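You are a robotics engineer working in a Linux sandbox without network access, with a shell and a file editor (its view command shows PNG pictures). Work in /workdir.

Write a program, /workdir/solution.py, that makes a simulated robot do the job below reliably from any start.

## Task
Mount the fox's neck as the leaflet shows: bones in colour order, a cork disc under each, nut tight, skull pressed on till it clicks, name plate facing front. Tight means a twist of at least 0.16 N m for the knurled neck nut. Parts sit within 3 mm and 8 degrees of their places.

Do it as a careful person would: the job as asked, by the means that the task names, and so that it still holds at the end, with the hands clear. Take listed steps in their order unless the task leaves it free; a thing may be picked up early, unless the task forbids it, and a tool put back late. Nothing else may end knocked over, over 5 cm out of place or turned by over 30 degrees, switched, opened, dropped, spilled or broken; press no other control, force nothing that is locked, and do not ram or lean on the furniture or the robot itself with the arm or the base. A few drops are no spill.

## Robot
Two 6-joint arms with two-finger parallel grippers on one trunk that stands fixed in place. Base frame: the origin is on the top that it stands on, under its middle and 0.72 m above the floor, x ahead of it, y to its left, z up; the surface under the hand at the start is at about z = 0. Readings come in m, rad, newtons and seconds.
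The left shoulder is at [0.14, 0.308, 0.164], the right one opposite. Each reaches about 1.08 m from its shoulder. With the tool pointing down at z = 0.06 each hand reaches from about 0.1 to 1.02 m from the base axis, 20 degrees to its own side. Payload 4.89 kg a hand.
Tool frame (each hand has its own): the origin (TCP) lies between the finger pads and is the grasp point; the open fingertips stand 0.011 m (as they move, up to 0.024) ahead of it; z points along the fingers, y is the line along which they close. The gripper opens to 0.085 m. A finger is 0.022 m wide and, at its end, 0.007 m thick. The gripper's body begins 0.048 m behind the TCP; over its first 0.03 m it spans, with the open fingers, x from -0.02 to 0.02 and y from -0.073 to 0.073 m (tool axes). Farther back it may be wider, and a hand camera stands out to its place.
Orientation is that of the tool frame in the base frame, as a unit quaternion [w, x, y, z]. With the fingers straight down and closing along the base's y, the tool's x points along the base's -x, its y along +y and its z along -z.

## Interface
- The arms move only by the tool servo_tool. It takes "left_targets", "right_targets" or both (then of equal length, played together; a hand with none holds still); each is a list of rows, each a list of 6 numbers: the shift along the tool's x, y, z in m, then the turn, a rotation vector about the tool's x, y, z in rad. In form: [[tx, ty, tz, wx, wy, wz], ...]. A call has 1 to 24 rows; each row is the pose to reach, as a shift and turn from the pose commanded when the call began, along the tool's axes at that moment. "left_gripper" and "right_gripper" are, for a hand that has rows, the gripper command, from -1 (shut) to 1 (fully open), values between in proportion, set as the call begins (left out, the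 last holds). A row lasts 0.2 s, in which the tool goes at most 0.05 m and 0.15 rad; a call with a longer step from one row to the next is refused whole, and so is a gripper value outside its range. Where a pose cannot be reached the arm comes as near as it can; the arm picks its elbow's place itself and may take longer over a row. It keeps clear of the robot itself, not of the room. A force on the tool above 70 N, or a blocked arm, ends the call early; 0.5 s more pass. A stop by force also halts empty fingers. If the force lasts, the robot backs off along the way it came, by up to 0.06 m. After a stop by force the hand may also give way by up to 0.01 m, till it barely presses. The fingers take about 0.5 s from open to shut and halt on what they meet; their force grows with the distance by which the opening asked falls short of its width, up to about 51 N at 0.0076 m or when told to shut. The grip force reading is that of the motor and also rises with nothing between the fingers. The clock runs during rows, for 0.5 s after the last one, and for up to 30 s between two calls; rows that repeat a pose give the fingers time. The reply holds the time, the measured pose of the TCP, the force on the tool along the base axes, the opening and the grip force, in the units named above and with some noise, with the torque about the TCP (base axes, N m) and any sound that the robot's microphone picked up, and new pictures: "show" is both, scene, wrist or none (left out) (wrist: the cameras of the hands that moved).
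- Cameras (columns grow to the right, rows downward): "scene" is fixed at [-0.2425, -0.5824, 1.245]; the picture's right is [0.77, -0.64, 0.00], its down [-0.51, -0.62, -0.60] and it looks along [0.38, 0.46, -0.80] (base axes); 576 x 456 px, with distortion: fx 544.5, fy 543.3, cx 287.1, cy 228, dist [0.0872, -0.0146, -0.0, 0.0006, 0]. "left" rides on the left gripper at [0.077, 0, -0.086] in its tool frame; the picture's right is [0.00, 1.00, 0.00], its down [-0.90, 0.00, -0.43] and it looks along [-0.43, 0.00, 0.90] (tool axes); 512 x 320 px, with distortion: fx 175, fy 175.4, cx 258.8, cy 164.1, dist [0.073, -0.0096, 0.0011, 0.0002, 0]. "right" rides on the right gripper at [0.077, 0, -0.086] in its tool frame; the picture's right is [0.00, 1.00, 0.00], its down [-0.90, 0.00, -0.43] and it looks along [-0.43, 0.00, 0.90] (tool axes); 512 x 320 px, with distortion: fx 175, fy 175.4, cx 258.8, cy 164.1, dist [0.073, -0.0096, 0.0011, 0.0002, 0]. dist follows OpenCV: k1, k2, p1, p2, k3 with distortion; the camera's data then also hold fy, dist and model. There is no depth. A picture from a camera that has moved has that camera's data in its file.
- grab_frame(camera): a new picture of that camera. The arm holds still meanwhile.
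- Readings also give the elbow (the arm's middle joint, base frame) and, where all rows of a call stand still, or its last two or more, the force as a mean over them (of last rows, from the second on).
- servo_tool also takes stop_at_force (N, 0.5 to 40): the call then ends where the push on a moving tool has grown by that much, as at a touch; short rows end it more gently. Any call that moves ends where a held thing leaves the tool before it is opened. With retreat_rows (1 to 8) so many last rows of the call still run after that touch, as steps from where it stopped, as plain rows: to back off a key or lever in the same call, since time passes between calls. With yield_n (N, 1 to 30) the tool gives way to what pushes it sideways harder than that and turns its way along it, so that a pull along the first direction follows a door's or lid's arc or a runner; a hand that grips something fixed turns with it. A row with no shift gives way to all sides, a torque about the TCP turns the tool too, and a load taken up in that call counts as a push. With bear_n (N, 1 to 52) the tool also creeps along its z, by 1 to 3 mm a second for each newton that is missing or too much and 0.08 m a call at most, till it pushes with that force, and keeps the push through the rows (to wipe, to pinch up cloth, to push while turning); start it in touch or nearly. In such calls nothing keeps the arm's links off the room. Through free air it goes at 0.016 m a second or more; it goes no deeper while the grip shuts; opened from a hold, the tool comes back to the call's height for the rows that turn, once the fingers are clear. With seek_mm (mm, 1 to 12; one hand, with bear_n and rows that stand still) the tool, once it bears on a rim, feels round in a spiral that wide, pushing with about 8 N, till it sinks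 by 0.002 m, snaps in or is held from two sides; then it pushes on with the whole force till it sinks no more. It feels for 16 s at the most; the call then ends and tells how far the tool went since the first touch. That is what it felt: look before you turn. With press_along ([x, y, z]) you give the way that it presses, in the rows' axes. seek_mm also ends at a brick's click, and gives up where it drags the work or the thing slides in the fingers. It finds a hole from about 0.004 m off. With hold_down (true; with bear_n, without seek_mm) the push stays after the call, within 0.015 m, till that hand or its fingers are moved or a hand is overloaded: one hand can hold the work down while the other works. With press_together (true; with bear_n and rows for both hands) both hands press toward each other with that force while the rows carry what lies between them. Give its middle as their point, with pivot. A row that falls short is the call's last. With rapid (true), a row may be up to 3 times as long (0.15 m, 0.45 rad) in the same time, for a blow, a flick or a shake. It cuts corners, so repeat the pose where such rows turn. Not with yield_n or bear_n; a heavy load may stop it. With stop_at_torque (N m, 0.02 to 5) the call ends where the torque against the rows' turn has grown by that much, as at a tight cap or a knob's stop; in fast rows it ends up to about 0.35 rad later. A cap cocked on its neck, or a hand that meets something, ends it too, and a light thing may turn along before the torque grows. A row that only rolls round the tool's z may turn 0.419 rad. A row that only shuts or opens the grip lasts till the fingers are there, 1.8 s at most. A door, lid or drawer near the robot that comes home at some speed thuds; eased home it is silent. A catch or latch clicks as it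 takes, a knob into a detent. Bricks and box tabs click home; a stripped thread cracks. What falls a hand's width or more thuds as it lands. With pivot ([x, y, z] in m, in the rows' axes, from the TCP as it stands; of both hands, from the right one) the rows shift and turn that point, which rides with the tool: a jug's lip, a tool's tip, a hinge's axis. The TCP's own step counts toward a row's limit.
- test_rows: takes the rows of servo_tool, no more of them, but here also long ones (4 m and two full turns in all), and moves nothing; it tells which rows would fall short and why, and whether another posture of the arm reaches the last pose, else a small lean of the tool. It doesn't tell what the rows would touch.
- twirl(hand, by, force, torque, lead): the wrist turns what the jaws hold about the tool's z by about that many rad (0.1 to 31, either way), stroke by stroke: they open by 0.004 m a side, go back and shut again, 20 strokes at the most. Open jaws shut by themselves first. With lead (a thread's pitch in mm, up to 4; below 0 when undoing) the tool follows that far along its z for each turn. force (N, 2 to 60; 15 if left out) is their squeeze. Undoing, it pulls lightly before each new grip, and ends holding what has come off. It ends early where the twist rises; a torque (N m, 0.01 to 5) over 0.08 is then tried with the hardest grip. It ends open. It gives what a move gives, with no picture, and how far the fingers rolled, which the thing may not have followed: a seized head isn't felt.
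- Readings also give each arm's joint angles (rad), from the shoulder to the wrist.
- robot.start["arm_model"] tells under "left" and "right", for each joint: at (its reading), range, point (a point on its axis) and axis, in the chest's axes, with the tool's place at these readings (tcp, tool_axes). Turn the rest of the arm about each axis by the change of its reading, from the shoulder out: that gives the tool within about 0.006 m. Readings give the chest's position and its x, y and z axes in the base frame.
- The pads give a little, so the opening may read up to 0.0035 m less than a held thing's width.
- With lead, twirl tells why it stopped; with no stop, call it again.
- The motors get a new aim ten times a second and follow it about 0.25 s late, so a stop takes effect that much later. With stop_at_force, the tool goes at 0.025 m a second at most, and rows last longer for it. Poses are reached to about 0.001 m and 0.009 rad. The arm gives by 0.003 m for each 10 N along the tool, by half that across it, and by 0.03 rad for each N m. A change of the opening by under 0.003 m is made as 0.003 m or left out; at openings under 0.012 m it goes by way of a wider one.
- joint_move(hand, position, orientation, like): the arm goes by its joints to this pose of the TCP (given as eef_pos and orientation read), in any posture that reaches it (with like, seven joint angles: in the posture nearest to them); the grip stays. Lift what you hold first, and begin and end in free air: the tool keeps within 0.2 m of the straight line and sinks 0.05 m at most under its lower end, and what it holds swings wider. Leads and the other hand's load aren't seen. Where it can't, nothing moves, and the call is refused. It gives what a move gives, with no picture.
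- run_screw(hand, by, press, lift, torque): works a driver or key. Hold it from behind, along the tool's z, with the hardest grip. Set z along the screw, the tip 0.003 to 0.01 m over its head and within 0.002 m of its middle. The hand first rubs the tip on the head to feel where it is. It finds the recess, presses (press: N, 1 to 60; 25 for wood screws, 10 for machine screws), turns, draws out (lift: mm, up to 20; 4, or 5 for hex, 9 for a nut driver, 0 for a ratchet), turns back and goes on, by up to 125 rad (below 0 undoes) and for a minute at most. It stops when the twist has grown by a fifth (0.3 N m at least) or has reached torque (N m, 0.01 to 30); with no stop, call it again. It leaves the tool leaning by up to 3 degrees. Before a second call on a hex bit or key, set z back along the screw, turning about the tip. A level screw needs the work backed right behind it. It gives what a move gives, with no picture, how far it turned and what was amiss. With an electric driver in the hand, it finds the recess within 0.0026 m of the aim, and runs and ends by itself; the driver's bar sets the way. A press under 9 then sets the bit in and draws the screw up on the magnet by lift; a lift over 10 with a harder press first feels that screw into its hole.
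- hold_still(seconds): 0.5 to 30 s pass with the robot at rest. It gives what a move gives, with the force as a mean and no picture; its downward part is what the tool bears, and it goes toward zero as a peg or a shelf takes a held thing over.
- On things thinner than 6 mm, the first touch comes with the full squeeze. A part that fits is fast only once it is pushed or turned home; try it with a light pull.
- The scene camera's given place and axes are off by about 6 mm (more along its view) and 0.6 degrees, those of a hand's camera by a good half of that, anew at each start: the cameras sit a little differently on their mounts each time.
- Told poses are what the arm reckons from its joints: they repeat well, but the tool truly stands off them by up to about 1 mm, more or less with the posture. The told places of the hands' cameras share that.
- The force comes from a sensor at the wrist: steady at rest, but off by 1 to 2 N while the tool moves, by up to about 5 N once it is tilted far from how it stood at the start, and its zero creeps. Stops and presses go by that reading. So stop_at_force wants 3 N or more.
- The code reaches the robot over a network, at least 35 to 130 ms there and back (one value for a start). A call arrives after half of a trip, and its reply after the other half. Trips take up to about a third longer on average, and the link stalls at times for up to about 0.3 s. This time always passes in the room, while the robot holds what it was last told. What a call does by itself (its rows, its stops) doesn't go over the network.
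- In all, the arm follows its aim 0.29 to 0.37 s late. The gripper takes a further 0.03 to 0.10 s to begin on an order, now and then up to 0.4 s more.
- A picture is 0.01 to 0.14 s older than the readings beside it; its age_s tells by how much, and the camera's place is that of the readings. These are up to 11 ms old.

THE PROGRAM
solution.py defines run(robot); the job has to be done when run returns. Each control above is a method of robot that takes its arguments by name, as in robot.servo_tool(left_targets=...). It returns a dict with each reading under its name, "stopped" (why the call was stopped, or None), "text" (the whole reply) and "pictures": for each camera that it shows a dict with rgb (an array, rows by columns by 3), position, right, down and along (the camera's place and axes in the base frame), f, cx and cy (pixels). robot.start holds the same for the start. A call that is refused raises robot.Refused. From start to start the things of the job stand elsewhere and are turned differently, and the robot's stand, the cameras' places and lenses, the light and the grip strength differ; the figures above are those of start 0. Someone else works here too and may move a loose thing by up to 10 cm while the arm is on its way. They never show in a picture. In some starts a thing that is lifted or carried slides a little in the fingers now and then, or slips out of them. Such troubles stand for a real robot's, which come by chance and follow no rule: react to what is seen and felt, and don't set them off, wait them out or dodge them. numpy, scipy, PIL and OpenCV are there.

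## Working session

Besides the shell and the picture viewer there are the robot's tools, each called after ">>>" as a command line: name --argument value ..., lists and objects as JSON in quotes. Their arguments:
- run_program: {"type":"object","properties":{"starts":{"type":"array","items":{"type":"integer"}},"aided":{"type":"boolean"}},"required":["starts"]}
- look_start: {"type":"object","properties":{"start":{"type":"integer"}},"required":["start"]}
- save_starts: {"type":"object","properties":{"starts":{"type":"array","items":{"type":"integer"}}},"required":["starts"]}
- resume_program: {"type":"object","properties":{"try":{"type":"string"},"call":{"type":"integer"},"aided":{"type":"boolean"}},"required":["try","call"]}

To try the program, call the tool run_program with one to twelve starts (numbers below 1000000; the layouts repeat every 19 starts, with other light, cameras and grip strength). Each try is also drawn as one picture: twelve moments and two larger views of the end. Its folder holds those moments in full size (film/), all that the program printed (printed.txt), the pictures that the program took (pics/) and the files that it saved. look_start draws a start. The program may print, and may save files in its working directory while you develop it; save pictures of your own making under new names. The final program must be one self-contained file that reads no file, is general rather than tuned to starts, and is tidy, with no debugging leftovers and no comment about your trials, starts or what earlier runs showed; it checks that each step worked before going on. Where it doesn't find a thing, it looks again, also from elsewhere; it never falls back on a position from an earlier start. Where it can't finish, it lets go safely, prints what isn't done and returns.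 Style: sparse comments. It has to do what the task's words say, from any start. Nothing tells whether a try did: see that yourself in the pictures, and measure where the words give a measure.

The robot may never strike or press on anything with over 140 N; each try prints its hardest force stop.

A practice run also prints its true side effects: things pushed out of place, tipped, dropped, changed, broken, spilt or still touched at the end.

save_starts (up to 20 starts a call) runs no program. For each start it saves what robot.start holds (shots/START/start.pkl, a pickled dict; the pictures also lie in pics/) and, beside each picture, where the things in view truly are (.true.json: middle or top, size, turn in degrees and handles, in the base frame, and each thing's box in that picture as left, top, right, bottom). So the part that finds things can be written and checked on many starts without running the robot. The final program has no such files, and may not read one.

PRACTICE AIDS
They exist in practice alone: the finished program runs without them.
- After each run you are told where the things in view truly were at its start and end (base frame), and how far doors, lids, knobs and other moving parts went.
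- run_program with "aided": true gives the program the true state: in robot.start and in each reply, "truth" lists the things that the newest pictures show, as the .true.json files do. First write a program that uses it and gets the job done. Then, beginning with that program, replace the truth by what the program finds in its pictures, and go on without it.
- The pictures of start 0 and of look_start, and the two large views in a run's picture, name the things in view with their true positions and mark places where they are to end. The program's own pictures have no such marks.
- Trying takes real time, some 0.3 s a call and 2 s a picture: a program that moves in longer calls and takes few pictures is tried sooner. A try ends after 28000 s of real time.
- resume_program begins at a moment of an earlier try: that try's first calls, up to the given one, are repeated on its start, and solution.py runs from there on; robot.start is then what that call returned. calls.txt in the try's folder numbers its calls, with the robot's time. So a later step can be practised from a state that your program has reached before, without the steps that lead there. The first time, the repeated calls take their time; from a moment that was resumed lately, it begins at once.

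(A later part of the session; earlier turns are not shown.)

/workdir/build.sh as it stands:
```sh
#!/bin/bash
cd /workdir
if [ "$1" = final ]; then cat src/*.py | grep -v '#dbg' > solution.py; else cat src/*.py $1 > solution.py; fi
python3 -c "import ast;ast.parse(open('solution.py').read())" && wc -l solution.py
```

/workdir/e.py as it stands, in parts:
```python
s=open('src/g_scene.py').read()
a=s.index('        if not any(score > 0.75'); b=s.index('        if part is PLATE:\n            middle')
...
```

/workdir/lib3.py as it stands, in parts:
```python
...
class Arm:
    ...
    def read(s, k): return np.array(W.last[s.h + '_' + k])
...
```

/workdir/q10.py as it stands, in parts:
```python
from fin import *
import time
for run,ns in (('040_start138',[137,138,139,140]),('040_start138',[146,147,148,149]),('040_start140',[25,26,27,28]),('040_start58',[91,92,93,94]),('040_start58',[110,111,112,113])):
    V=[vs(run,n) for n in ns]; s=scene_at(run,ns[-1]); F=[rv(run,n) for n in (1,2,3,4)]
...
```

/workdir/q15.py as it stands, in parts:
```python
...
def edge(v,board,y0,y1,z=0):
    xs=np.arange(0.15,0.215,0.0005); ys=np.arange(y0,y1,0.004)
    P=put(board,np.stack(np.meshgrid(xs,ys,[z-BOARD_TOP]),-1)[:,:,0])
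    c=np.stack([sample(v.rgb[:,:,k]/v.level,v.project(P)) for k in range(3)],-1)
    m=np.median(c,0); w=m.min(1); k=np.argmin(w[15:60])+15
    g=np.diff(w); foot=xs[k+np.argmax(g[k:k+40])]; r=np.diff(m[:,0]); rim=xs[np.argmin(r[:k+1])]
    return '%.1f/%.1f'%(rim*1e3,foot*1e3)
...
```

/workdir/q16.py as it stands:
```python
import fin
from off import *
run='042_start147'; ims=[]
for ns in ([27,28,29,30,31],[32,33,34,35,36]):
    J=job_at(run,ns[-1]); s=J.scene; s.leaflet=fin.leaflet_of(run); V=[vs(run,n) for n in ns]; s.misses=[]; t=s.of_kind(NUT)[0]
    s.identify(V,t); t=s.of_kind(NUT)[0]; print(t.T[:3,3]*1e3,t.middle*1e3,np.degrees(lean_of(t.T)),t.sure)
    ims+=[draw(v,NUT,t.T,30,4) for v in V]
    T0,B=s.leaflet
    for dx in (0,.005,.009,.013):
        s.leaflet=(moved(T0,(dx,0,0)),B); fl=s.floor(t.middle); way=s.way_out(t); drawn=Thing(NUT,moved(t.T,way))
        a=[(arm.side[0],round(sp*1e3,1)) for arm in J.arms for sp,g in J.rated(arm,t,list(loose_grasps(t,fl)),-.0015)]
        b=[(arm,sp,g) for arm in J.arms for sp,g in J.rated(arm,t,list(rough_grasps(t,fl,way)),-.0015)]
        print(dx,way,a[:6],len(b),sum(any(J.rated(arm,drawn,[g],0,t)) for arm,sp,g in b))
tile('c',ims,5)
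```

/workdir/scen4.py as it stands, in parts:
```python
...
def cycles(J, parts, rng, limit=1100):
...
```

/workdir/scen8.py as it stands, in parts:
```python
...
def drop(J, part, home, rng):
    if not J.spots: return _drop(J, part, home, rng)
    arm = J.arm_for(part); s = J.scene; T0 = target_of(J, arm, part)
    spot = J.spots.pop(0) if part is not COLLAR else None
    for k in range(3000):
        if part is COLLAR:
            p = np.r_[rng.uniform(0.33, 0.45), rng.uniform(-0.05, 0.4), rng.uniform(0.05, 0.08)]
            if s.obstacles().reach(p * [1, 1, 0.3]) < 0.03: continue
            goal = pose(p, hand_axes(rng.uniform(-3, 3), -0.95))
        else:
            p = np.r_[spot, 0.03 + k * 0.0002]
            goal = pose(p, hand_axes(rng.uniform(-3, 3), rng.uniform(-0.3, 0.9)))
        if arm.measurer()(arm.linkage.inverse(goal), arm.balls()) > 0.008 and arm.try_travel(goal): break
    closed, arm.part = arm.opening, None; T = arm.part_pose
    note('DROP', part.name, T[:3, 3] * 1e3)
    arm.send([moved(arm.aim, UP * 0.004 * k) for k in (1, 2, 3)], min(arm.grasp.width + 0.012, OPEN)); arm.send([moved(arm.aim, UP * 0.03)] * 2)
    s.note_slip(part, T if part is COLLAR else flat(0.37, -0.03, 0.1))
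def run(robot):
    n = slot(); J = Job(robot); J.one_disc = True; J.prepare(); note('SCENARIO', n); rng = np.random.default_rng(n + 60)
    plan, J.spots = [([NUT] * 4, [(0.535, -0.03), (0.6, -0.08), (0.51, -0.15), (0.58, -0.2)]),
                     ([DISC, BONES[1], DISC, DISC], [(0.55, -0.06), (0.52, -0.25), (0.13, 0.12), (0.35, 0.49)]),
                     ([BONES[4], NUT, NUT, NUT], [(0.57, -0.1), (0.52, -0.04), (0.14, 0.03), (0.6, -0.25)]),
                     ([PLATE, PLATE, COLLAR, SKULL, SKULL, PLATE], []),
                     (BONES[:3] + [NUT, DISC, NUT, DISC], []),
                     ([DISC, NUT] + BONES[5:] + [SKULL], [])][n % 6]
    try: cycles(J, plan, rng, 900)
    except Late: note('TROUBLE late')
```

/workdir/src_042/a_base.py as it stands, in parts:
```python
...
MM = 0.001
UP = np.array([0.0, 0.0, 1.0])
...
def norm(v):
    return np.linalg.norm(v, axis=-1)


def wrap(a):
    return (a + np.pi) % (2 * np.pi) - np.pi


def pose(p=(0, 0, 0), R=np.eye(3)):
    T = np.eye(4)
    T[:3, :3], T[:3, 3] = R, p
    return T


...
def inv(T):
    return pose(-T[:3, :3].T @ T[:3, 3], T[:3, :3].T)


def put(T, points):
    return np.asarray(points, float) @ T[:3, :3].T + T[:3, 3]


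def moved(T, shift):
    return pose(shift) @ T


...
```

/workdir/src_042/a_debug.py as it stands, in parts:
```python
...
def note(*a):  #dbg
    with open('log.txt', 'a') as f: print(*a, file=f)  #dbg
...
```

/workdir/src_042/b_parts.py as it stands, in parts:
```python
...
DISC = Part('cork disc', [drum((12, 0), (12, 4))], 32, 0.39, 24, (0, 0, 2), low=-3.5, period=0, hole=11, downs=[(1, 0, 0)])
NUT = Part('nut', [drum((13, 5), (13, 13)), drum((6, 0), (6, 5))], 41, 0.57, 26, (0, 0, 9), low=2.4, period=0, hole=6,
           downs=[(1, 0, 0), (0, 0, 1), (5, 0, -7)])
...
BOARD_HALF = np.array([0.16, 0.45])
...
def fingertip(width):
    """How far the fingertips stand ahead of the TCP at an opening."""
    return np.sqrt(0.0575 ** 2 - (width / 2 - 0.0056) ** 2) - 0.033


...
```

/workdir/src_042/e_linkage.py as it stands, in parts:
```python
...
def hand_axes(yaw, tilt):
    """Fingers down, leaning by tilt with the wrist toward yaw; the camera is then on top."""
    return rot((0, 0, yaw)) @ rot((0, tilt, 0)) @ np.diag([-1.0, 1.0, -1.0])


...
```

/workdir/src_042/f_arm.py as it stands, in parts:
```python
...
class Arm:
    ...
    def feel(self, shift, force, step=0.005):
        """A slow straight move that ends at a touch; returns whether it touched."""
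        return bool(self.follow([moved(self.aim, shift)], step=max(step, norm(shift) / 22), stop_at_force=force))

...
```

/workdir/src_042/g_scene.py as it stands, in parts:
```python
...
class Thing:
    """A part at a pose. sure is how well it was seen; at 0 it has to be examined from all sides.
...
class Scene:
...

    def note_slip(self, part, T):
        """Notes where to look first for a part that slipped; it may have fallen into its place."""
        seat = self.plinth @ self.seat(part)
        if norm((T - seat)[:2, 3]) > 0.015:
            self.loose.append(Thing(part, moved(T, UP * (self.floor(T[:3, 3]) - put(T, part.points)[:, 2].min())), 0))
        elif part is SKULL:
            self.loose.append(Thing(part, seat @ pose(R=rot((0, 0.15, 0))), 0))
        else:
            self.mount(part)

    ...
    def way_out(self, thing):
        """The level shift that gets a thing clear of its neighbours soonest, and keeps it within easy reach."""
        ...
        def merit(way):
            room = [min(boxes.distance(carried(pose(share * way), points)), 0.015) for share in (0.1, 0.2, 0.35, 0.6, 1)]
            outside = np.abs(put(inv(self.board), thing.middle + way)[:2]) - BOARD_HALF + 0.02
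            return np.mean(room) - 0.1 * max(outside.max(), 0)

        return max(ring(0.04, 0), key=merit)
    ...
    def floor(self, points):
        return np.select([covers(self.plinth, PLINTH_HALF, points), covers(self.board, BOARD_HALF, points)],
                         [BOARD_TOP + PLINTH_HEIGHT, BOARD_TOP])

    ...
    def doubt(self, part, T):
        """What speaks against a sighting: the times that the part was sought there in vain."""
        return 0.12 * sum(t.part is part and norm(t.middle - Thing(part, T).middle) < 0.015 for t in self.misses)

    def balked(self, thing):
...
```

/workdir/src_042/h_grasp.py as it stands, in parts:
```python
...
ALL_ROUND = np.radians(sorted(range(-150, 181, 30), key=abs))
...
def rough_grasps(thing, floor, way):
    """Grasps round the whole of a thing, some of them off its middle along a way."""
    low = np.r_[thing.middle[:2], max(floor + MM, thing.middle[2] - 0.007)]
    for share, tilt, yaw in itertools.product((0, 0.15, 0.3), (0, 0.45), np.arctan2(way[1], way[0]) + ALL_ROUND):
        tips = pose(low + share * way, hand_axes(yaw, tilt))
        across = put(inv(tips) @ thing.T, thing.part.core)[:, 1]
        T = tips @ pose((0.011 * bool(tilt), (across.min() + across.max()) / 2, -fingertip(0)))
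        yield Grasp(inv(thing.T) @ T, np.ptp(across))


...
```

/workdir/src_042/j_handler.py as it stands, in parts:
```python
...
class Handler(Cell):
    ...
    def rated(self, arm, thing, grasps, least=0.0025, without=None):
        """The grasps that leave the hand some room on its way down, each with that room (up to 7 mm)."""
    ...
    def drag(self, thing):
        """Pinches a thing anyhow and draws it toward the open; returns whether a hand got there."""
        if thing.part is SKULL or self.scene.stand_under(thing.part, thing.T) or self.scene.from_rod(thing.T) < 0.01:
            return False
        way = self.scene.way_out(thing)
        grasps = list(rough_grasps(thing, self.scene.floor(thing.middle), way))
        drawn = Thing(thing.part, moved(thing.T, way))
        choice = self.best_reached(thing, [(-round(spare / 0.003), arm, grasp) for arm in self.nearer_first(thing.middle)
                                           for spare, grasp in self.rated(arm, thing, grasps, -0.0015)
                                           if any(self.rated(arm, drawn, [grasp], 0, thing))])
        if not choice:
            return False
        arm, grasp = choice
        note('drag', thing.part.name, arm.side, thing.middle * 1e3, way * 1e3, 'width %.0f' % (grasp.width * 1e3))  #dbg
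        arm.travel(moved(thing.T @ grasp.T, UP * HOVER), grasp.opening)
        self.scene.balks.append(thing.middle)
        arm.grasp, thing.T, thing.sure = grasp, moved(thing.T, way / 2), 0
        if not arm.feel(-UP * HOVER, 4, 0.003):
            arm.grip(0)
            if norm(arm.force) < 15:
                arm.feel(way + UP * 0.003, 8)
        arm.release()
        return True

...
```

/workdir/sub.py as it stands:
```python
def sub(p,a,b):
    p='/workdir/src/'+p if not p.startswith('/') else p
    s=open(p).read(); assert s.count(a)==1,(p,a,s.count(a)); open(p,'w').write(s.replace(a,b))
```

View /workdir/v/c.png

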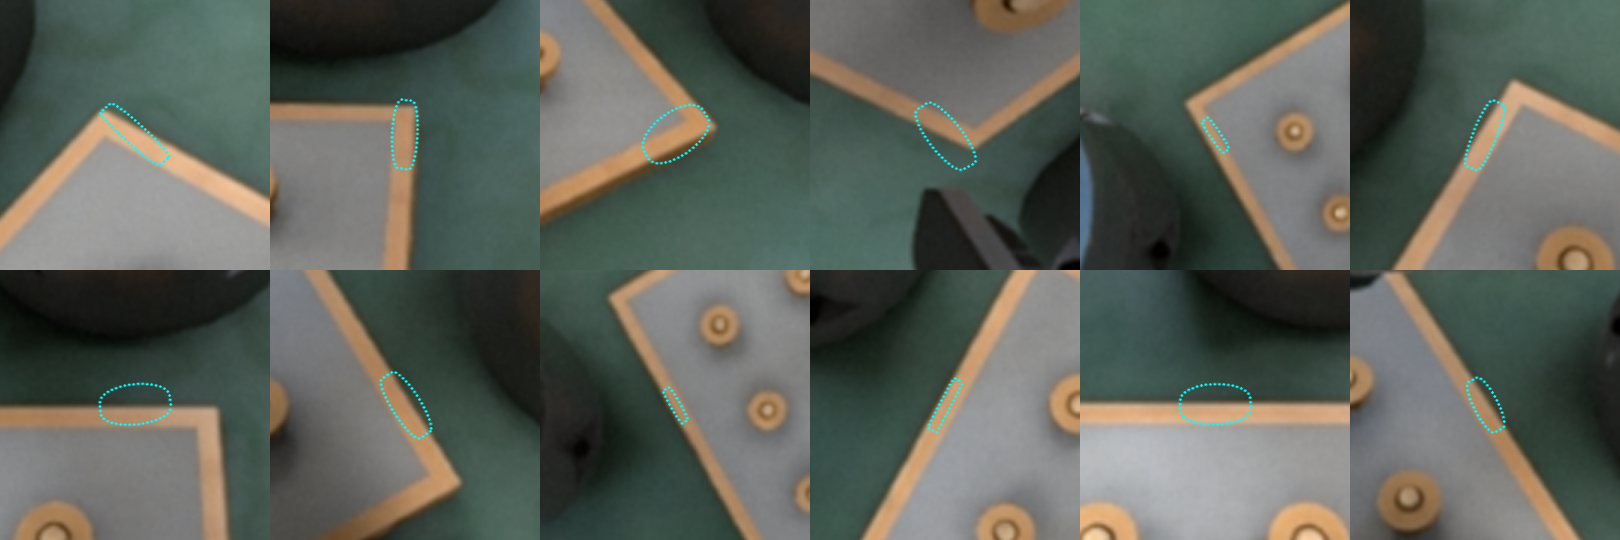

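```bash
cd /workdir; python - <<'E'
from sub import sub
sub('g_scene.py','''        """What speaks against a sighting: the times that the part was sought there in vain."""
        return 0.12 * sum(t.part is part and norm(t.middle - Thing(part, T).middle) < 0.015 for t in self.misses)
''','''        """What speaks against a sighting: vain searches there, and that the board's rim looks like a disc on edge."""
        middle = Thing(part, T).middle
        searches = sum(t.part is part and norm(t.middle - middle) < 0.015 for t in self.misses)
        like_rim = part is DISC and abs(T[2, 2]) < 0.75 and abs(self.past_edge(middle)) < 0.012
        return 0.12 * searches + 0.35 * like_rim
''')
sub('g_scene.py','''            outside = np.abs(put(inv(self.board), thing.middle + way)[:2]) - BOARD_HALF + 0.02
            return np.mean(room) - 0.1 * max(outside.max(), 0)
''','''            return np.mean(room) - 0.1 * max(self.past_edge(thing.middle + way) + 0.02, 0)
''')
sub('g_scene.py','''    def note_slip(self''','''    def past_edge(self, point):
        return (np.abs(put(inv(self.board), point)[:2]) - BOARD_HALF).max()

    def note_slip(self''')
sub('h_grasp.py','''    low = np.r_[thing.middle[:2], max(floor + MM, thing.middle[2] - 0.007)]
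    for share, tilt, yaw in itertools.product((0, 0.15, 0.3), (0, 0.45), np.arctan2(way[1], way[0]) + ALL_ROUND):
        tips = pose(low + share * way, hand_axes(yaw, tilt))
''','''    heights = dict.fromkeys(max(floor + MM, thing.middle[2] - depth) for depth in (0.007, 0.003))
    yaws = np.arctan2(way[1], way[0]) + ALL_ROUND
    for share, z, tilt, yaw in itertools.product((0, 0.15, 0.3), heights, (0, 0.45), yaws):
        tips = pose(np.r_[thing.middle[:2], z] + share * way, hand_axes(yaw, tilt))
''')
sub('j_handler.py','''        way = self.scene.way_out(thing)
        grasps = list(rough_grasps(thing, self.scene.floor(thing.middle), way))
        drawn = Thing(thing.part, moved(thing.T, way))
''','''        way, floor = self.scene.way_out(thing), self.scene.floor(thing.middle)
        grasps, lift = list(rough_grasps(thing, floor, way)), UP * (0 if floor else 0.012)
        drawn = Thing(thing.part, moved(thing.T, way + lift))
''')
sub('j_handler.py','''            if norm(arm.force) < 15:
                arm.feel(way + UP * 0.003, 8)
''','''            if norm(arm.force) < 15 and not (lift.any() and arm.feel(lift, 8)):
                arm.feel(way + UP * 0.003, 8)
''')
s=open('q16.py').read()
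s=s[:s.index('    T0,B=s.leaflet')]+'''    fl=s.floor(t.middle); way=s.way_out(t); drawn=Thing(NUT,moved(t.T,way+UP*.012)); t0=time.time()
    b=[(arm,sp,g) for arm in J.arms for sp,g in J.rated(arm,t,list(rough_grasps(t,fl,way)),-.0015)]
    print(way,len(b),time.time()-t0)
    for arm,sp,g in b:
        T=t.T@g.T; print('  ',arm.side,'%.1f'%(sp*1e3),(put(T,UP*fingertip(0))-t.middle)*1e3,'yaw %.2f tilt %.2f' % (wrap(np.arctan2(-T[0, 1], T[1, 1])), np.arcsin(T[2, 0])),'w %.0f'%(g.width*1e3),any(J.rated(arm,drawn,[g],0,t)))
'''
open('q16.py','w').write('import time\n'+s)
E
python q16.py 2>&1 | head -80; grep -n "def ring" -A5 src/*.py
```

```text
[510.59  77.    13.  ] [504.63  83.75  13.  ] 90.0 0.7262252985708475
[-0.03  0.02  0.  ] 32 0.4101521968841553
   left -0.2 [ 0.  0. -7.] yaw 0.00 tilt -0.00 w 23 True
   left 2.1 [ 0.  0. -3.] yaw 0.00 tilt -0.00 w 23 True
   left 0.3 [-5.2  0.  -7. ] yaw 0.00 tilt -0.00 w 23 True
   left 0.8 [-5.2  0.  -3. ] yaw -3.14 tilt 0.00 w 23 True
   left 4.0 [-5.2  0.  -3. ] yaw 0.00 tilt -0.00 w 23 True
   left -0.2 [-10.39   0.    -7.  ] yaw -3.14 tilt 0.00 w 23 False
   left -0.2 [-10.39   0.    -7.  ] yaw 0.00 tilt -0.00 w 23 False
   left 0.2 [-10.39   6.    -7.  ] yaw -0.52 tilt -0.00 w 27 True
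   left -0.3 [-1.81  1.05 -2.22] yaw 2.62 tilt 0.45 w 27 True
   left 3.8 [-10.39   0.    -3.  ] yaw -3.14 tilt 0.00 w 23 False
   left 0.6 [-5.2 -3.  -3. ] yaw -2.62 tilt 0.00 w 13 False
   left 0.6 [-5.2 -3.  -3. ] yaw 0.52 tilt -0.00 w 13 False
   left 3.8 [-10.39   0.    -3.  ] yaw 0.00 tilt -0.00 w 23 False
   left 2.6 [-10.39   6.    -3.  ] yaw -0.52 tilt -0.00 w 27 True
   left 2.0 [-1.81  1.05  1.78] yaw 2.62 tilt 0.45 w 27 True
   left -1.2 [-18.97  10.95   1.78] yaw -0.52 tilt 0.45 w 27 True
   right -0.3 [ 0.  0. -7.] yaw 0.00 tilt -0.00 w 23 True
   right 2.1 [ 0.  0. -3.] yaw 0.00 tilt -0.00 w 23 True
   right 0.3 [-5.2  0.  -7. ] yaw 0.00 tilt -0.00 w 23 True
   right 0.8 [-5.2  0.  -3. ] yaw -3.14 tilt 0.00 w 23 True
   right 4.0 [-5.2  0.  -3. ] yaw 0.00 tilt -0.00 w 23 True
   right 0.2 [-10.39   6.    -7.  ] yaw 2.62 tilt -0.00 w 27 True
   right -0.2 [-10.39   0.    -7.  ] yaw -3.14 tilt 0.00 w 23 False
   right -0.2 [-10.39   0.    -7.  ] yaw 0.00 tilt -0.00 w 23 False
   right 0.2 [-10.39   6.    -7.  ] yaw -0.52 tilt -0.00 w 27 True
   right 2.6 [-10.39   6.    -3.  ] yaw 2.62 tilt -0.00 w 27 True
   right 3.8 [-10.39   0.    -3.  ] yaw -3.14 tilt 0.00 w 23 False
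   right 0.6 [-5.2 -3.  -3. ] yaw 0.52 tilt -0.00 w 13 False
   right 3.8 [-10.39   0.    -3.  ] yaw 0.00 tilt -0.00 w 23 False
   right 2.6 [-10.39   6.    -3.  ] yaw -0.52 tilt -0.00 w 27 True
   right -0.3 [3.38 1.95 1.78] yaw -2.62 tilt 0.45 w 13 False
   right -1.2 [-18.97  10.95   1.78] yaw -0.52 tilt 0.45 w 27 True
[499.51  88.5   16.5 ] [505.06  82.67  12.47] 116.58401976995648 0.8182712301249431
[-0.04  0.01  0.  ] 37 0.421921968460083
   left -1.5 [-5.8   1.55 -7.  ] yaw 2.88 tilt -0.00 w 27 True
   left -0.8 [-5.02 -1.34 -7.  ] yaw 0.26 tilt 0.00 w 22 False
   left -0.4 [-5.8   1.55 -7.  ] yaw -0.26 tilt 0.00 w 27 True
   left 0.9 [-5.8   1.55 -3.  ] yaw 2.88 tilt -0.00 w 27 True
   left 0.2 [-5.02 -1.34 -3.  ] yaw -2.88 tilt -0.00 w 22 False
   left 1.5 [-5.02 -1.34 -3.  ] yaw 0.26 tilt 0.00 w 22 False
   left 2.0 [-5.8   1.55 -3.  ] yaw -0.26 tilt 0.00 w 27 True
   left -0.4 [-11.59   3.11  -7.  ] yaw 2.88 tilt -0.00 w 27 True
   left -0.8 [-10.04  -2.69  -7.  ] yaw -2.88 tilt -0.00 w 22 False
   left -0.8 [-10.04  -2.69  -7.  ] yaw 0.26 tilt 0.00 w 22 False
   left -0.4 [-11.59   3.11  -7.  ] yaw -0.26 tilt 0.00 w 27 True
   left 3.6 [-11.59   3.11  -3.  ] yaw 2.88 tilt -0.00 w 27 True
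   left 3.2 [-10.04  -2.69  -3.  ] yaw -2.88 tilt -0.00 w 22 False
   left 3.2 [-10.04  -2.69  -3.  ] yaw 0.26 tilt 0.00 w 22 False
   left 3.6 [-11.59   3.11  -3.  ] yaw -0.26 tilt 0.00 w 27 True
   left -1.0 [-11.25 -11.25   1.78] yaw 0.79 tilt 0.45 w 19 True
   left -0.4 [-14.35  14.35   1.78] yaw -0.79 tilt 0.45 w 26 True
   right -1.5 [-5.8   1.55 -7.  ] yaw 2.88 tilt -0.00 w 27 True
   right -0.8 [-5.02 -1.34 -7.  ] yaw 0.26 tilt 0.00 w 22 False
   right -0.4 [-5.8   1.55 -7.  ] yaw -0.26 tilt 0.00 w 27 True
   right 0.9 [-5.8   1.55 -3.  ] yaw 2.88 tilt -0.00 w 27 True
   right 0.2 [-5.02 -1.34 -3.  ] yaw -2.88 tilt -0.00 w 22 False
   right 1.5 [-5.02 -1.34 -3.  ] yaw 0.26 tilt 0.00 w 22 False
   right 2.0 [-5.8   1.55 -3.  ] yaw -0.26 tilt 0.00 w 27 True
   right 0.2 [4.55 1.22 1.78] yaw -2.88 tilt 0.45 w 22 False
   right -0.4 [-11.59   3.11  -7.  ] yaw 2.88 tilt -0.00 w 27 True
   right -0.8 [-10.04  -2.69  -7.  ] yaw -2.88 tilt -0.00 w 22 False
   right -0.8 [-10.04  -2.69  -7.  ] yaw 0.26 tilt 0.00 w 22 False
   right -0.4 [-11.59   3.11  -7.  ] yaw -0.26 tilt 0.00 w 27 True
   right 0.5 [-0.47 -0.13 -2.22] yaw -2.88 tilt 0.45 w 22 False
   right 3.6 [-11.59   3.11  -3.  ] yaw 2.88 tilt -0.00 w 27 True
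   right 3.2 [-10.04  -2.69  -3.  ] yaw -2.88 tilt -0.00 w 22 False
   right 3.2 [-10.04  -2.69  -3.  ] yaw 0.26 tilt 0.00 w 22 False
   right 3.6 [-11.59   3.11  -3.  ] yaw -0.26 tilt 0.00 w 27 True
   right 3.0 [-0.47 -0.13  1.78] yaw -2.88 tilt 0.45 w 22 False
   right -1.1 [-11.25 -11.25   1.78] yaw 0.79 tilt 0.45 w 19 True
   right -0.4 [-14.35  14.35   1.78] yaw -0.79 tilt 0.45 w 26 True
src/b_parts.py:5:def ring(radius, z, count=24):
src/b_parts.py-6-    a = np.arange(count) * 2 * np.pi / count
src/b_parts.py-7-    return np.c_[radius * np.cos(a), radius * np.sin(a), np.full(count, z)]
src/b_parts.py-8-
src/b_parts.py-9-
src/b_parts.py-10-def drum(*sections):
```

```bash
cd /workdir; python - <<'E'
s=open('scen8.py').read()
s=s[:s.index('    plan, J.spots = [')]
s+='''    plan, J.spots = [([NUT] * 4, [(0.503, 0.07), (0.503, 0.33), (0.5, 0.05), (0.503, 0.2)]),
                     ([DISC, DISC, DISC, NUT], [(0.13, 0.12), (0.35, 0.49), (0.5, 0.33), (0.5, 0.08)]),
                     ([NUT, DISC, NUT, NUT], [(0.505, 0.09), (0.5, 0.3), (0.5, 0.3), (0.5, -0.1)])][n % 3]
    try: cycles(J, plan, rng, 900)
    except Late: note('TROUBLE late')
'''
s=s.replace("goal = pose(p, hand_axes(rng.uniform(-3, 3), rng.uniform(-0.3, 0.9)))","goal = pose(p, hand_axes(rng.uniform(-3, 3), rng.uniform(-0.3, 0.9))); goal = moved(goal, (p - (goal @ arm.in_hand)[:3, 3]) * [1, 1, 0])")
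open('scen8.py','w').write(s)
E
./build.sh "scen4.py scen8.py"; rm -rf scen_slots; mkdir scen_slots; chmod 777 scen_slots
```

```text
2309 solution.py
```

>>> run_program --starts '[157,158,161,163,166,169]' --aided true

```text
start 157: the program ran to its end; ended at 943 s after 370 calls; force stops 0; side effects: vixen nut is still touched; picture: runs/043_start157/film.png
truly, at the start (base frame, m): slate plinth middle [0.29, 0.11, 0.126], turned -90.0 degrees; wooden collar middle [0.43, 0.299, 0.018], turned -73.0 degrees; cork disc middle [0.22, 0.275, 0.02], turned -90.0 degrees; purple neck bone middle [0.371, -0.417, 0.018], turned -76.0 degrees; cork disc middle [0.22, 0.335, 0.02], turned -90.0 degrees; blue neck bone middle [0.291, -0.308, 0.018], turned -90.0 degrees; cork disc middle [0.22, 0.395, 0.02], turned -90.0 degrees; teal neck bone middle [0.443, -0.305, 0.018], turned -90.0 degrees; cork disc middle [0.28, 0.275, 0.02], turned -90.0 degrees; green neck bone middle [0.215, -0.303, 0.018], turned -90.0 degrees; cork disc middle [0.28, 0.335, 0.02], turned -90.0 degrees; yellow neck bone middle [0.385, -0.305, 0.018], turned 86.0 degrees; cork disc middle [0.28, 0.395, 0.02], turned -90.0 degrees; orange neck bone middle [0.215, -0.389, 0.018], turned -90.0 degrees; cork disc middle [0.34, 0.275, 0.02], turned -90.0 degrees; red neck bone middle [0.215, -0.206, 0.018], turned -90.0 degrees
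truly, at the end (base frame, m): slate plinth middle [0.29, 0.11, 0.126], turned -90.0 degrees; wooden collar middle [0.43, 0.299, 0.018], turned -73.0 degrees; cork disc middle [0.22, 0.275, 0.02], turned -90.0 degrees; purple neck bone middle [0.371, -0.417, 0.018], turned -76.0 degrees; cork disc middle [0.22, 0.335, 0.02], turned -90.0 degrees; blue neck bone middle [0.291, -0.308, 0.018], turned -90.0 degrees; cork disc middle [0.22, 0.395, 0.02], turned -90.0 degrees; teal neck bone middle [0.443, -0.305, 0.018], turned -90.0 degrees; cork disc middle [0.28, 0.275, 0.02], turned -90.0 degrees; green neck bone middle [0.215, -0.303, 0.018], turned -90.0 degrees; cork disc middle [0.28, 0.335, 0.02], turned -90.0 degrees; yellow neck bone middle [0.385, -0.305, 0.018], turned 86.0 degrees; cork disc middle [0.28, 0.395, 0.02], turned -90.0 degrees; orange neck bone middle [0.215, -0.389, 0.018], turned -90.0 degrees; cork disc middle [0.34, 0.275, 0.02], turned -90.0 degrees; red neck bone middle [0.215, -0.206, 0.018], turned -90.0 degrees

start 158: the program ran to its end; ended at 1013 s after 418 calls; force stops 0; side effects: vixen nut is still touched; picture: runs/043_start158/film.png
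truly, at the start (base frame, m): slate plinth middle [0.29, 0.11, 0.126], turned -90.0 degrees; wooden collar middle [0.415, 0.084, 0.018], turned 4.0 degrees; cork disc middle [0.22, 0.275, 0.02], turned -90.0 degrees; purple neck bone middle [0.367, -0.401, 0.018], turned -90.0 degrees; cork disc middle [0.22, 0.335, 0.02], turned -90.0 degrees; blue neck bone middle [0.31, -0.293, 0.018], turned -93.0 degrees; cork disc middle [0.22, 0.395, 0.02], turned -90.0 degrees; teal neck bone middle [0.443, -0.305, 0.018], turned -90.0 degrees; cork disc middle [0.28, 0.275, 0.02], turned -90.0 degrees; green neck bone middle [0.215, -0.303, 0.018], turned -90.0 degrees; cork disc middle [0.28, 0.335, 0.02], turned -90.0 degrees; yellow neck bone middle [0.367, -0.302, 0.018], turned -90.0 degrees; cork disc middle [0.28, 0.395, 0.02], turned -90.0 degrees; orange neck bone middle [0.215, -0.389, 0.018], turned -90.0 degrees; cork disc middle [0.34, 0.275, 0.02], turned -90.0 degrees; red neck bone middle [0.215, -0.206, 0.018], turned -90.0 degrees
truly, at the end (base frame, m): slate plinth middle [0.29, 0.11, 0.126], turned -90.0 degrees; wooden collar middle [0.415, 0.084, 0.018], turned 4.0 degrees; cork disc middle [0.22, 0.275, 0.02], turned -90.0 degrees; purple neck bone middle [0.367, -0.401, 0.018], turned -90.0 degrees; cork disc middle [0.22, 0.335, 0.02], turned -90.0 degrees; blue neck bone middle [0.31, -0.293, 0.018], turned -93.0 degrees; cork disc middle [0.22, 0.395, 0.02], turned -90.0 degrees; teal neck bone middle [0.443, -0.305, 0.018], turned -90.0 degrees; cork disc middle [0.28, 0.275, 0.02], turned -90.0 degrees; green neck bone middle [0.215, -0.303, 0.018], turned -90.0 degrees; cork disc middle [0.28, 0.335, 0.02], turned -90.0 degrees; yellow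 neck bone middle [0.367, -0.302, 0.018], turned -90.0 degrees; cork disc middle [0.28, 0.395, 0.02], turned -90.0 degrees; orange neck bone middle [0.215, -0.389, 0.018], turned -90.0 degrees; cork disc middle [0.34, 0.275, 0.02], turned -90.0 degrees; red neck bone middle [0.215, -0.206, 0.018], turned -90.0 degrees

start 161: the program ran to its end; ended at 950 s after 397 calls; force stops 0; side effects: vixen nut is still touched; picture: runs/043_start161/film.png
truly, at the start (base frame, m): slate plinth middle [0.29, 0.11, 0.126], turned -90.0 degrees; wooden collar middle [0.395, 0.298, 0.018], turned -26.0 degrees; cork disc middle [0.22, 0.275, 0.02], turned -90.0 degrees; purple neck bone middle [0.367, -0.401, 0.018], turned -90.0 degrees; cork disc middle [0.22, 0.335, 0.02], turned -90.0 degrees; blue neck bone middle [0.291, -0.308, 0.018], turned -90.0 degrees; cork disc middle [0.22, 0.395, 0.02], turned -90.0 degrees; teal neck bone middle [0.443, -0.305, 0.018], turned -90.0 degrees; cork disc middle [0.28, 0.275, 0.02], turned -90.0 degrees; green neck bone middle [0.215, -0.303, 0.018], turned -90.0 degrees; cork disc middle [0.28, 0.335, 0.02], turned -90.0 degrees; yellow neck bone middle [0.367, -0.302, 0.018], turned -90.0 degrees; cork disc middle [0.28, 0.395, 0.02], turned -90.0 degrees; orange neck bone middle [0.215, -0.389, 0.018], turned -90.0 degrees; cork disc middle [0.34, 0.275, 0.02], turned -90.0 degrees; red neck bone middle [0.215, -0.206, 0.018], turned -90.0 degrees
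truly, at the end (base frame, m): slate plinth middle [0.29, 0.11, 0.126], turned -90.0 degrees; wooden collar middle [0.395, 0.298, 0.018], turned -26.0 degrees; cork disc middle [0.22, 0.275, 0.02], turned -90.0 degrees; purple neck bone middle [0.367, -0.401, 0.018], turned -90.0 degrees; cork disc middle [0.22, 0.335, 0.02], turned -90.0 degrees; blue neck bone middle [0.291, -0.308, 0.018], turned -90.0 degrees; cork disc middle [0.22, 0.395, 0.02], turned -90.0 degrees; teal neck bone middle [0.443, -0.305, 0.018], turned -90.0 degrees; cork disc middle [0.28, 0.275, 0.02], turned -90.0 degrees; green neck bone middle [0.215, -0.303, 0.018], turned -90.0 degrees; cork disc middle [0.28, 0.335, 0.02], turned -90.0 degrees; yellow neck bone middle [0.367, -0.302, 0.018], turned -90.0 degrees; cork disc middle [0.28, 0.395, 0.02], turned -90.0 degrees; orange neck bone middle [0.215, -0.389, 0.018], turned -90.0 degrees; cork disc middle [0.34, 0.275, 0.02], turned -90.0 degrees; red neck bone middle [0.215, -0.206, 0.018], turned -90.0 degrees

start 163: the program ran to its end; ended at 746 s after 322 calls; force stops 0; side effects: vixen nut is still touched; picture: runs/043_start163/film.png
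truly, at the start (base frame, m): slate plinth middle [0.29, 0.11, 0.126], turned -90.0 degrees; wooden collar middle [0.397, 0.334, 0.018], turned 73.0 degrees; cork disc middle [0.22, 0.275, 0.02], turned -90.0 degrees; purple neck bone middle [0.367, -0.401, 0.018], turned -90.0 degrees; blue neck bone middle [0.291, -0.308, 0.018], turned -90.0 degrees; teal neck bone middle [0.46, -0.314, 0.018], turned -70.0 degrees; cork disc middle [0.28, 0.275, 0.02], turned -90.0 degrees; green neck bone middle [0.215, -0.303, 0.018], turned -90.0 degrees; cork disc middle [0.28, 0.335, 0.02], turned -90.0 degrees; yellow neck bone middle [0.357, -0.307, 0.018], turned 157.0 degrees; cork disc middle [0.28, 0.395, 0.02], turned -90.0 degrees; cork disc middle [0.34, 0.275, 0.02], turned -90.0 degrees; red neck bone middle [0.215, -0.206, 0.018], turned -90.0 degrees; cork disc middle [0.34, 0.335, 0.02], turned -90.0 degrees; pink neck bone middle [0.291, -0.386, 0.018], turned -90.0 degrees; fox name plate middle [0.192, 0.11, 0.029], turned -90.0 degrees
truly, at the end (base frame, m): slate plinth middle [0.29, 0.11, 0.126], turned -90.0 degrees; wooden collar middle [0.397, 0.334, 0.018], turned 73.0 degrees; cork disc middle [0.22, 0.275, 0.02], turned -90.0 degrees; purple neck bone middle [0.367, -0.401, 0.018], turned -90.0 degrees; cork disc middle [0.22, 0.335, 0.02], turned -90.0 degrees; blue neck bone middle [0.291, -0.308, 0.018], turned -90.0 degrees; cork disc middle [0.22, 0.395, 0.02], turned -90.0 degrees; teal neck bone middle [0.46, -0.314, 0.018], turned -70.0 degrees; cork disc middle [0.28, 0.275, 0.02], turned -90.0 degrees; green neck bone middle [0.215, -0.303, 0.018], turned -90.0 degrees; cork disc middle [0.28, 0.335, 0.02], turned -90.0 degrees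; yellow neck bone middle [0.357, -0.307, 0.018], turned 157.0 degrees; cork disc middle [0.28, 0.395, 0.02], turned -90.0 degrees; orange neck bone middle [0.215, -0.389, 0.018], turned -90.0 degrees; cork disc middle [0.34, 0.275, 0.02], turned -90.0 degrees; red neck bone middle [0.215, -0.206, 0.018], turned -90.0 degrees

start 166: the program ran to its end; ended at 841 s after 352 calls; force stops 0; side effects: vixen nut is still touched; picture: runs/043_start166/film.png
truly, at the start (base frame, m): slate plinth middle [0.29, 0.11, 0.126], turned -90.0 degrees; wooden collar middle [0.366, 0.418, 0.018], turned 175.0 degrees; cork disc middle [0.22, 0.275, 0.02], turned -90.0 degrees; purple neck bone middle [0.367, -0.401, 0.018], turned -90.0 degrees; cork disc middle [0.22, 0.335, 0.02], turned -90.0 degrees; blue neck bone middle [0.291, -0.308, 0.018], turned -90.0 degrees; cork disc middle [0.22, 0.395, 0.02], turned -90.0 degrees; teal neck bone middle [0.468, -0.294, 0.018], turned 53.0 degrees; cork disc middle [0.28, 0.275, 0.02], turned -90.0 degrees; green neck bone middle [0.215, -0.303, 0.018], turned -90.0 degrees; cork disc middle [0.28, 0.335, 0.02], turned -90.0 degrees; yellow neck bone middle [0.363, -0.298, 0.018], turned 107.0 degrees; cork disc middle [0.28, 0.395, 0.02], turned -90.0 degrees; orange neck bone middle [0.215, -0.389, 0.018], turned -90.0 degrees; cork disc middle [0.34, 0.275, 0.02], turned -90.0 degrees; red neck bone middle [0.215, -0.206, 0.018], turned -90.0 degrees
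truly, at the end (base frame, m): slate plinth middle [0.29, 0.11, 0.126], turned -90.0 degrees; wooden collar middle [0.366, 0.418, 0.018], turned 175.0 degrees; cork disc middle [0.22, 0.275, 0.02], turned -90.0 degrees; purple neck bone middle [0.367, -0.401, 0.018], turned -90.0 degrees; cork disc middle [0.22, 0.335, 0.02], turned -90.0 degrees; blue neck bone middle [0.291, -0.308, 0.018], turned -90.0 degrees; cork disc middle [0.22, 0.395, 0.02], turned -90.0 degrees; teal neck bone middle [0.468, -0.294, 0.018], turned 53.0 degrees; cork disc middle [0.28, 0.275, 0.02], turned -90.0 degrees; green neck bone middle [0.215, -0.303, 0.018], turned -90.0 degrees; cork disc middle [0.28, 0.335, 0.02], turned -90.0 degrees; yellow neck bone middle [0.363, -0.298, 0.018], turned 107.0 degrees; cork disc middle [0.28, 0.395, 0.02], turned -90.0 degrees; orange neck bone middle [0.215, -0.389, 0.018], turned -90.0 degrees; cork disc middle [0.34, 0.275, 0.02], turned -90.0 degrees; red neck bone middle [0.215, -0.206, 0.018], turned -90.0 degrees

start 169: the program ran to its end; ended at 787 s after 323 calls; force stops 0; side effects: vixen nut is still touched; picture: runs/043_start169/film.png
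truly, at the start (base frame, m): slate plinth middle [0.29, 0.11, 0.126], turned -90.0 degrees; wooden collar middle [0.406, 0.292, 0.018], turned -78.0 degrees; cork disc middle [0.22, 0.275, 0.02], turned -90.0 degrees; purple neck bone middle [0.367, -0.401, 0.018], turned -90.0 degrees; cork disc middle [0.22, 0.335, 0.02], turned -90.0 degrees; blue neck bone middle [0.291, -0.308, 0.018], turned -90.0 degrees; cork disc middle [0.22, 0.395, 0.02], turned -90.0 degrees; teal neck bone middle [0.443, -0.305, 0.018], turned -90.0 degrees; cork disc middle [0.28, 0.275, 0.02], turned -90.0 degrees; green neck bone middle [0.215, -0.303, 0.018], turned -90.0 degrees; cork disc middle [0.28, 0.335, 0.02], turned -90.0 degrees; yellow neck bone middle [0.356, -0.313, 0.018], turned -57.0 degrees; cork disc middle [0.28, 0.395, 0.02], turned -90.0 degrees; orange neck bone middle [0.215, -0.389, 0.018], turned -90.0 degrees; cork disc middle [0.34, 0.275, 0.02], turned -90.0 degrees; red neck bone middle [0.215, -0.206, 0.018], turned -90.0 degrees
truly, at the end (base frame, m): slate plinth middle [0.29, 0.11, 0.126], turned -90.0 degrees; wooden collar middle [0.406, 0.292, 0.018], turned -78.0 degrees; cork disc middle [0.22, 0.275, 0.02], turned -90.0 degrees; purple neck bone middle [0.367, -0.401, 0.018], turned -90.0 degrees; cork disc middle [0.22, 0.335, 0.02], turned -90.0 degrees; blue neck bone middle [0.291, -0.308, 0.018], turned -90.0 degrees; cork disc middle [0.22, 0.395, 0.02], turned -90.0 degrees; teal neck bone middle [0.443, -0.305, 0.018], turned -90.0 degrees; cork disc middle [0.28, 0.275, 0.02], turned -90.0 degrees; green neck bone middle [0.215, -0.303, 0.018], turned -90.0 degrees; cork disc middle [0.28, 0.335, 0.02], turned -90.0 degrees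; yellow neck bone middle [0.356, -0.313, 0.018], turned -57.0 degrees; cork disc middle [0.28, 0.395, 0.02], turned -90.0 degrees; orange neck bone middle [0.215, -0.389, 0.018], turned -90.0 degrees; cork disc middle [0.34, 0.275, 0.02], turned -90.0 degrees; red neck bone middle [0.215, -0.206, 0.018], turned -90.0 degrees
drop: it slipped out of the fingers
```

```bash
cd /workdir; for s in 157 158 161 163 166 169; do echo == $s; awk '/SCENARIO/{f=1} f' runs/043_start$s/log.txt | grep -E "SCENARIO|DROP|RESULT|TROUBLE|leant|SHORT|blocked|drag |found .* sure 0.[1-9]" | cut -c1-100 | head -40; done
```

```text
== 157
SCENARIO 1
DROP cork disc [130.  120.5  11.6]
found cork disc [122.9 120.3   0. ] yaw 0 lean 0 sure 0.66
RESULT cork disc 1 166
DROP cork disc [350.8 490.   14.5]
found cork disc [348.9 484.5   0. ] yaw 0 lean 0 sure 0.68
RESULT cork disc 1 117
DROP cork disc [500.2 330.4  26.2]
found cork disc [501.2 331.2   3.8] yaw -2 lean 15 sure 0.53
drag cork disc left [500.7 331.    5.8] [-34.6  20.    0. ] width 24
found cork disc [500.8 331.9   4.2] yaw -6 lean 18 sure 0.57
drag cork disc left [501.  331.8   6.1] [-34.6  20.    0. ] width 24
found cork disc [501.  331.6   3.6] yaw 7 lean 20 sure 0.54
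TROUBLE the cork disc lies where no hand gets at it 
found cork disc [501.6 331.1   3.5] yaw 3 lean 20 sure 0.55
TROUBLE the fingers met something on the way to the cork disc 
found cork disc [501.3 331.4   3.8] yaw -2 lean 18 sure 0.54
TROUBLE the cork disc lies where no hand gets at it 
found cork disc [501.3 331.3   3.6] yaw -2 lean 16 sure 0.54
TROUBLE the cork disc lies where no hand gets at it 
found cork disc [501.3 331.3   3.5] yaw 3 lean 15 sure 0.55
TROUBLE the cork disc lies where no hand gets at it 
RESULT cork disc 0 404
DROP nut [499.6  79.7  16.3]
found nut [495.6  77.1   3.5] yaw 15 lean 36 sure 0.86
found nut [ 448.9 -106.3    9. ] yaw 0 lean 0 sure 0.86
RESULT nut 1 148
== 158
SCENARIO 5
DROP nut [505.   89.9  33.8]
found nut [505.8  91.9   5. ] yaw -167 lean 32 sure 0.75
drag nut left [501.5  94.   12.7] [-34.6  20.    0. ] width 26
found nut [506.5  92.6   5.6] yaw 158 lean 34 sure 0.79
drag nut left [501.7  94.2  13.1] [-34.6  20.    0. ] width 27
found nut [505.9  92.7   5.6] yaw 156 lean 30 sure 0.83
found nut [451.  -82.6   9. ] yaw 0 lean 0 sure 0.86
RESULT nut 1 253
DROP cork disc [499.5 300.9  26.3]
found cork disc [504.8 301.    6.5] yaw 3 lean 36 sure 0.59
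drag cork disc right [503.6 301.2   8.2] [-34.6  20.    0. ] width 24
found cork disc [501.  307.7   0. ] yaw 0 lean 0 sure 0.57
found cork disc [420.7 398.6   9. ] yaw 0 lean 0 sure 0.76
RESULT cork disc 1 340
found nut [270.8 -82.3   9. ] yaw 0 lean 0 sure 0.79
TROUBLE the nut did not sit in the fingers as it should 
found nut [ 265.3 -161.9    9. ] yaw 0 lean 0 sure 0.83
DROP nut [501.5 299.2  20. ]
found nut [495.8 299.4   3.5] yaw 11 lean 36 sure 0.83
found nut [ 361.4 -141.5    9. ] yaw 0 lean 0 sure 0.78
RESULT nut 1 168
== 161
SCENARIO 2
DROP nut [505.2  90.5  27.2]
found nut [504.9  90.    3.8] yaw -169 lean 26 sure 0.78
found nut [450.6 -86.5   9. ] yaw 0 lean 0 sure 0.88
RESULT nut 1 158
DROP cork disc [500.  300.   23.5]
found cork disc [499.9 299.8   0. ] yaw 0 lean 0 sure 0.56
found cork disc [420.5 395.9   9. ] yaw 0 lean 0 sure 0.72
RESULT cork disc 1 242
found nut [270.5 -83.9   9. ] yaw 0 lean 0 sure 0.94
DROP nut [499.5 299.9  16. ]
found nut [494.8 296.2   3.5] yaw 34 lean 36 sure 0.78
drag nut right [499.2 299.1  10.8] [-34.6  20.    0. ] width 27
found nut [462.6 318.9   9. ] yaw 0 lean 0 sure 0.82
RESULT nut 1 177
DROP nut [ 500.3 -100.3    9.6]
found nut [ 501.3 -100.9    0.2] yaw -11 lean 10 sure 0.64
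TROUBLE it slipped out of the fingers 
found nut [ 488.5 -121.5    7.6] yaw 71 lean 7 sure 0.83
found nut [ 420.  -174.8    9. ] yaw 0 lean 0 sure 0.92
RESULT nut 2 183
== 163
SCENARIO 0
DROP nut [503.1  69.1  34.5]
found nut [502.   68.7  14.4] yaw -5 lean 48 sure 0.78
found nut [ 451.2 -105.1    9. ] yaw 0 lean 0 sure 0.83
RESULT nut 1 175
DROP nut [502.9 329.9  36.5]
found nut [503.3 326.9  14.9] yaw -160 lean 56 sure 0.78
found nut [419.1  43.1   9. ] yaw 0 lean 0 sure 0.98
RESULT nut 1 175
DROP nut [500.   49.2  30.4]
found nut [500.2  48.7   9.8] yaw -156 lean 27 sure 0.85
found nut [ 451.1 -106.     9. ] yaw 0 lean 0 sure 0.83
RESULT nut 1 138
DROP nut [503.7 200.2  31.7]
found nut [505.9 200.9  13.3] yaw 165 lean 57 sure 0.91
found nut [421.4  40.9   9. ] yaw 0 lean 0 sure 0.87
RESULT nut 1 169
== 166
SCENARIO 3
DROP nut [503.   70.1  18.4]
found nut [493.8  69.9   3.5] yaw 12 lean 36 sure 0.86
found nut [ 443.7 -111.9    9. ] yaw 0 lean 0 sure 0.99
RESULT nut 1 166
DROP nut [502.1 330.5  33.8]
found nut [495.9 329.7   2.8] yaw 17 lean 14 sure 0.87
found nut [415.3  68.7   9. ] yaw 0 lean 0 sure 0.88
RESULT nut 1 154
DROP nut [500.3  50.   18.2]
found nut [495.7  50.2   3.5] yaw 25 lean 36 sure 0.86
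TROUBLE it slipped out of the fingers 
TROUBLE it slipped out of the fingers 
found nut [ 447.1 -107.4    9. ] yaw 0 lean 0 sure 0.95
RESULT nut 3 278
DROP nut [503.  199.5  19.5]
found nut [501.7 197.5   4.1] yaw -4 lean 17 sure 0.79
found nut [ 447.6 -115.5    9. ] yaw 0 lean 0 sure 0.96
RESULT nut 1 152
== 169
SCENARIO 4
DROP cork disc [130.  119.5  12.4]
found cork disc [127.6 127.3   0. ] yaw 0 lean 0 sure 0.81
RESULT cork disc 1 121
TROUBLE it slipped out of the fingers 
found cork disc [359.1 463.3   0. ] yaw 0 lean 0 sure 0.70
found cork disc [420.4 401.2   9. ] yaw 0 lean 0 sure 0.77
RESULT cork disc 1 112
DROP cork disc [500.7 330.2  25.8]
found cork disc [501.4 329.   10.9] yaw -3 lean 29 sure 0.63
drag cork disc left [500.7 328.4  12.7] [-34.6  20.    0. ] width 24
found cork disc [472.3 350.3   9. ] yaw 0 lean 0 sure 0.61
RESULT cork disc 1 214
DROP nut [499.8  80.   23.3]
found nut [496.1  79.1  22. ] yaw 180 lean 180 sure 0.74
found nut [416.9  47.1  22. ] yaw -58 lean 90 sure 0.85
found nut [270.7 -77.9   9. ] yaw 0 lean 0 sure 0.87
RESULT nut 1 214
```

```bash
cd /workdir; cp -r src src_043; ./build.sh final; python -m pyflakes solution.py 2>&1 | head; grep -nE "note\(|trace\(|keep_|open\(|pickle|truth|import |print\(" solution.py | head -20; awk 'length>125' solution.py | head; grep -n "#" solution.py | head -40; python - <<'E'
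import ast,re
s=open('/workdir/solution.py').read(); t=ast.parse(s)
names=[n.name for n in ast.walk(t) if isinstance(n,(ast.FunctionDef,ast.ClassDef))]+[x.id for n in t.body if isinstance(n,ast.Assign) for g in n.targets for x in ast.walk(g) if isinstance(x,ast.Name)]
print('unused',[n for n in names if len(re.findall(r'\b'+n+r'\b',s))<2])
E
```

```text
2152 solution.py
python3.13: No module named pyflakes
2:import copy
3:import itertools
5:import cv2
6:import numpy as np
7:from scipy.spatial.transform import Rotation
27:    if np.trace(R) < -0.9:
29:    return v / np.sinc(np.arctan2(norm(v), (np.trace(R) - 1) / 2) / np.pi)
2120:            print(f'{name}: {trouble}')
2141:                print('Not done:', ', '.join(part.name for part in STEPS[number:]))
2144:            print('Done.')
        self.rests = [np.eye(4)] + [self.resting(rot((0, np.arctan2(np.hypot(x, y), -z), 0)) @ rot((0, 0, -np.arctan2(y, x))))
95:# Shapes of the things, as unions of convex solids.
277:# The leaflet leans back from the board's far edge.
282:# What a thing waits on: how high it holds the thing above the board, and its shape.
285:# On the plinth, from the middle of its top; its front is toward -x.
309:# Pictures and the fitting of shapes to them.
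488:# Finding things.
803:# The arms' kinematics and the room they need.
973:# Moving one arm.
1187:# What is where.
1192:# Other things may stand past the board's far corners, and well beyond its far edge.
1264:        # The plinth and the board are taken a little low, so that the fingers may work on their tops.
1399:        # Glare or other things spoil some of the views.
1444:# Ways to hold a thing and to lay it down.
1446:TILT = 0.87  # The lean at which the hand and its camera pass beside the rod.
1489:        # A bone's body stands out above all wings, and the plate's top above the plinth.
1520:# Looking about with both arms.
1522:# Camera places (x, y, z, tilt) from which an arm looks the table over; y is toward its own side.
1660:# Picking things up and putting them down.
1860:# The job.
1864:# The skull's top and the underside of its jaw, from its seat, before it has clicked home.
1950:            # The rod fits only this far between fingers that point straight down.
2057:        # A harder push may slide the pads, and the loose skull nods forward unless its snout is propped.
unused []
```

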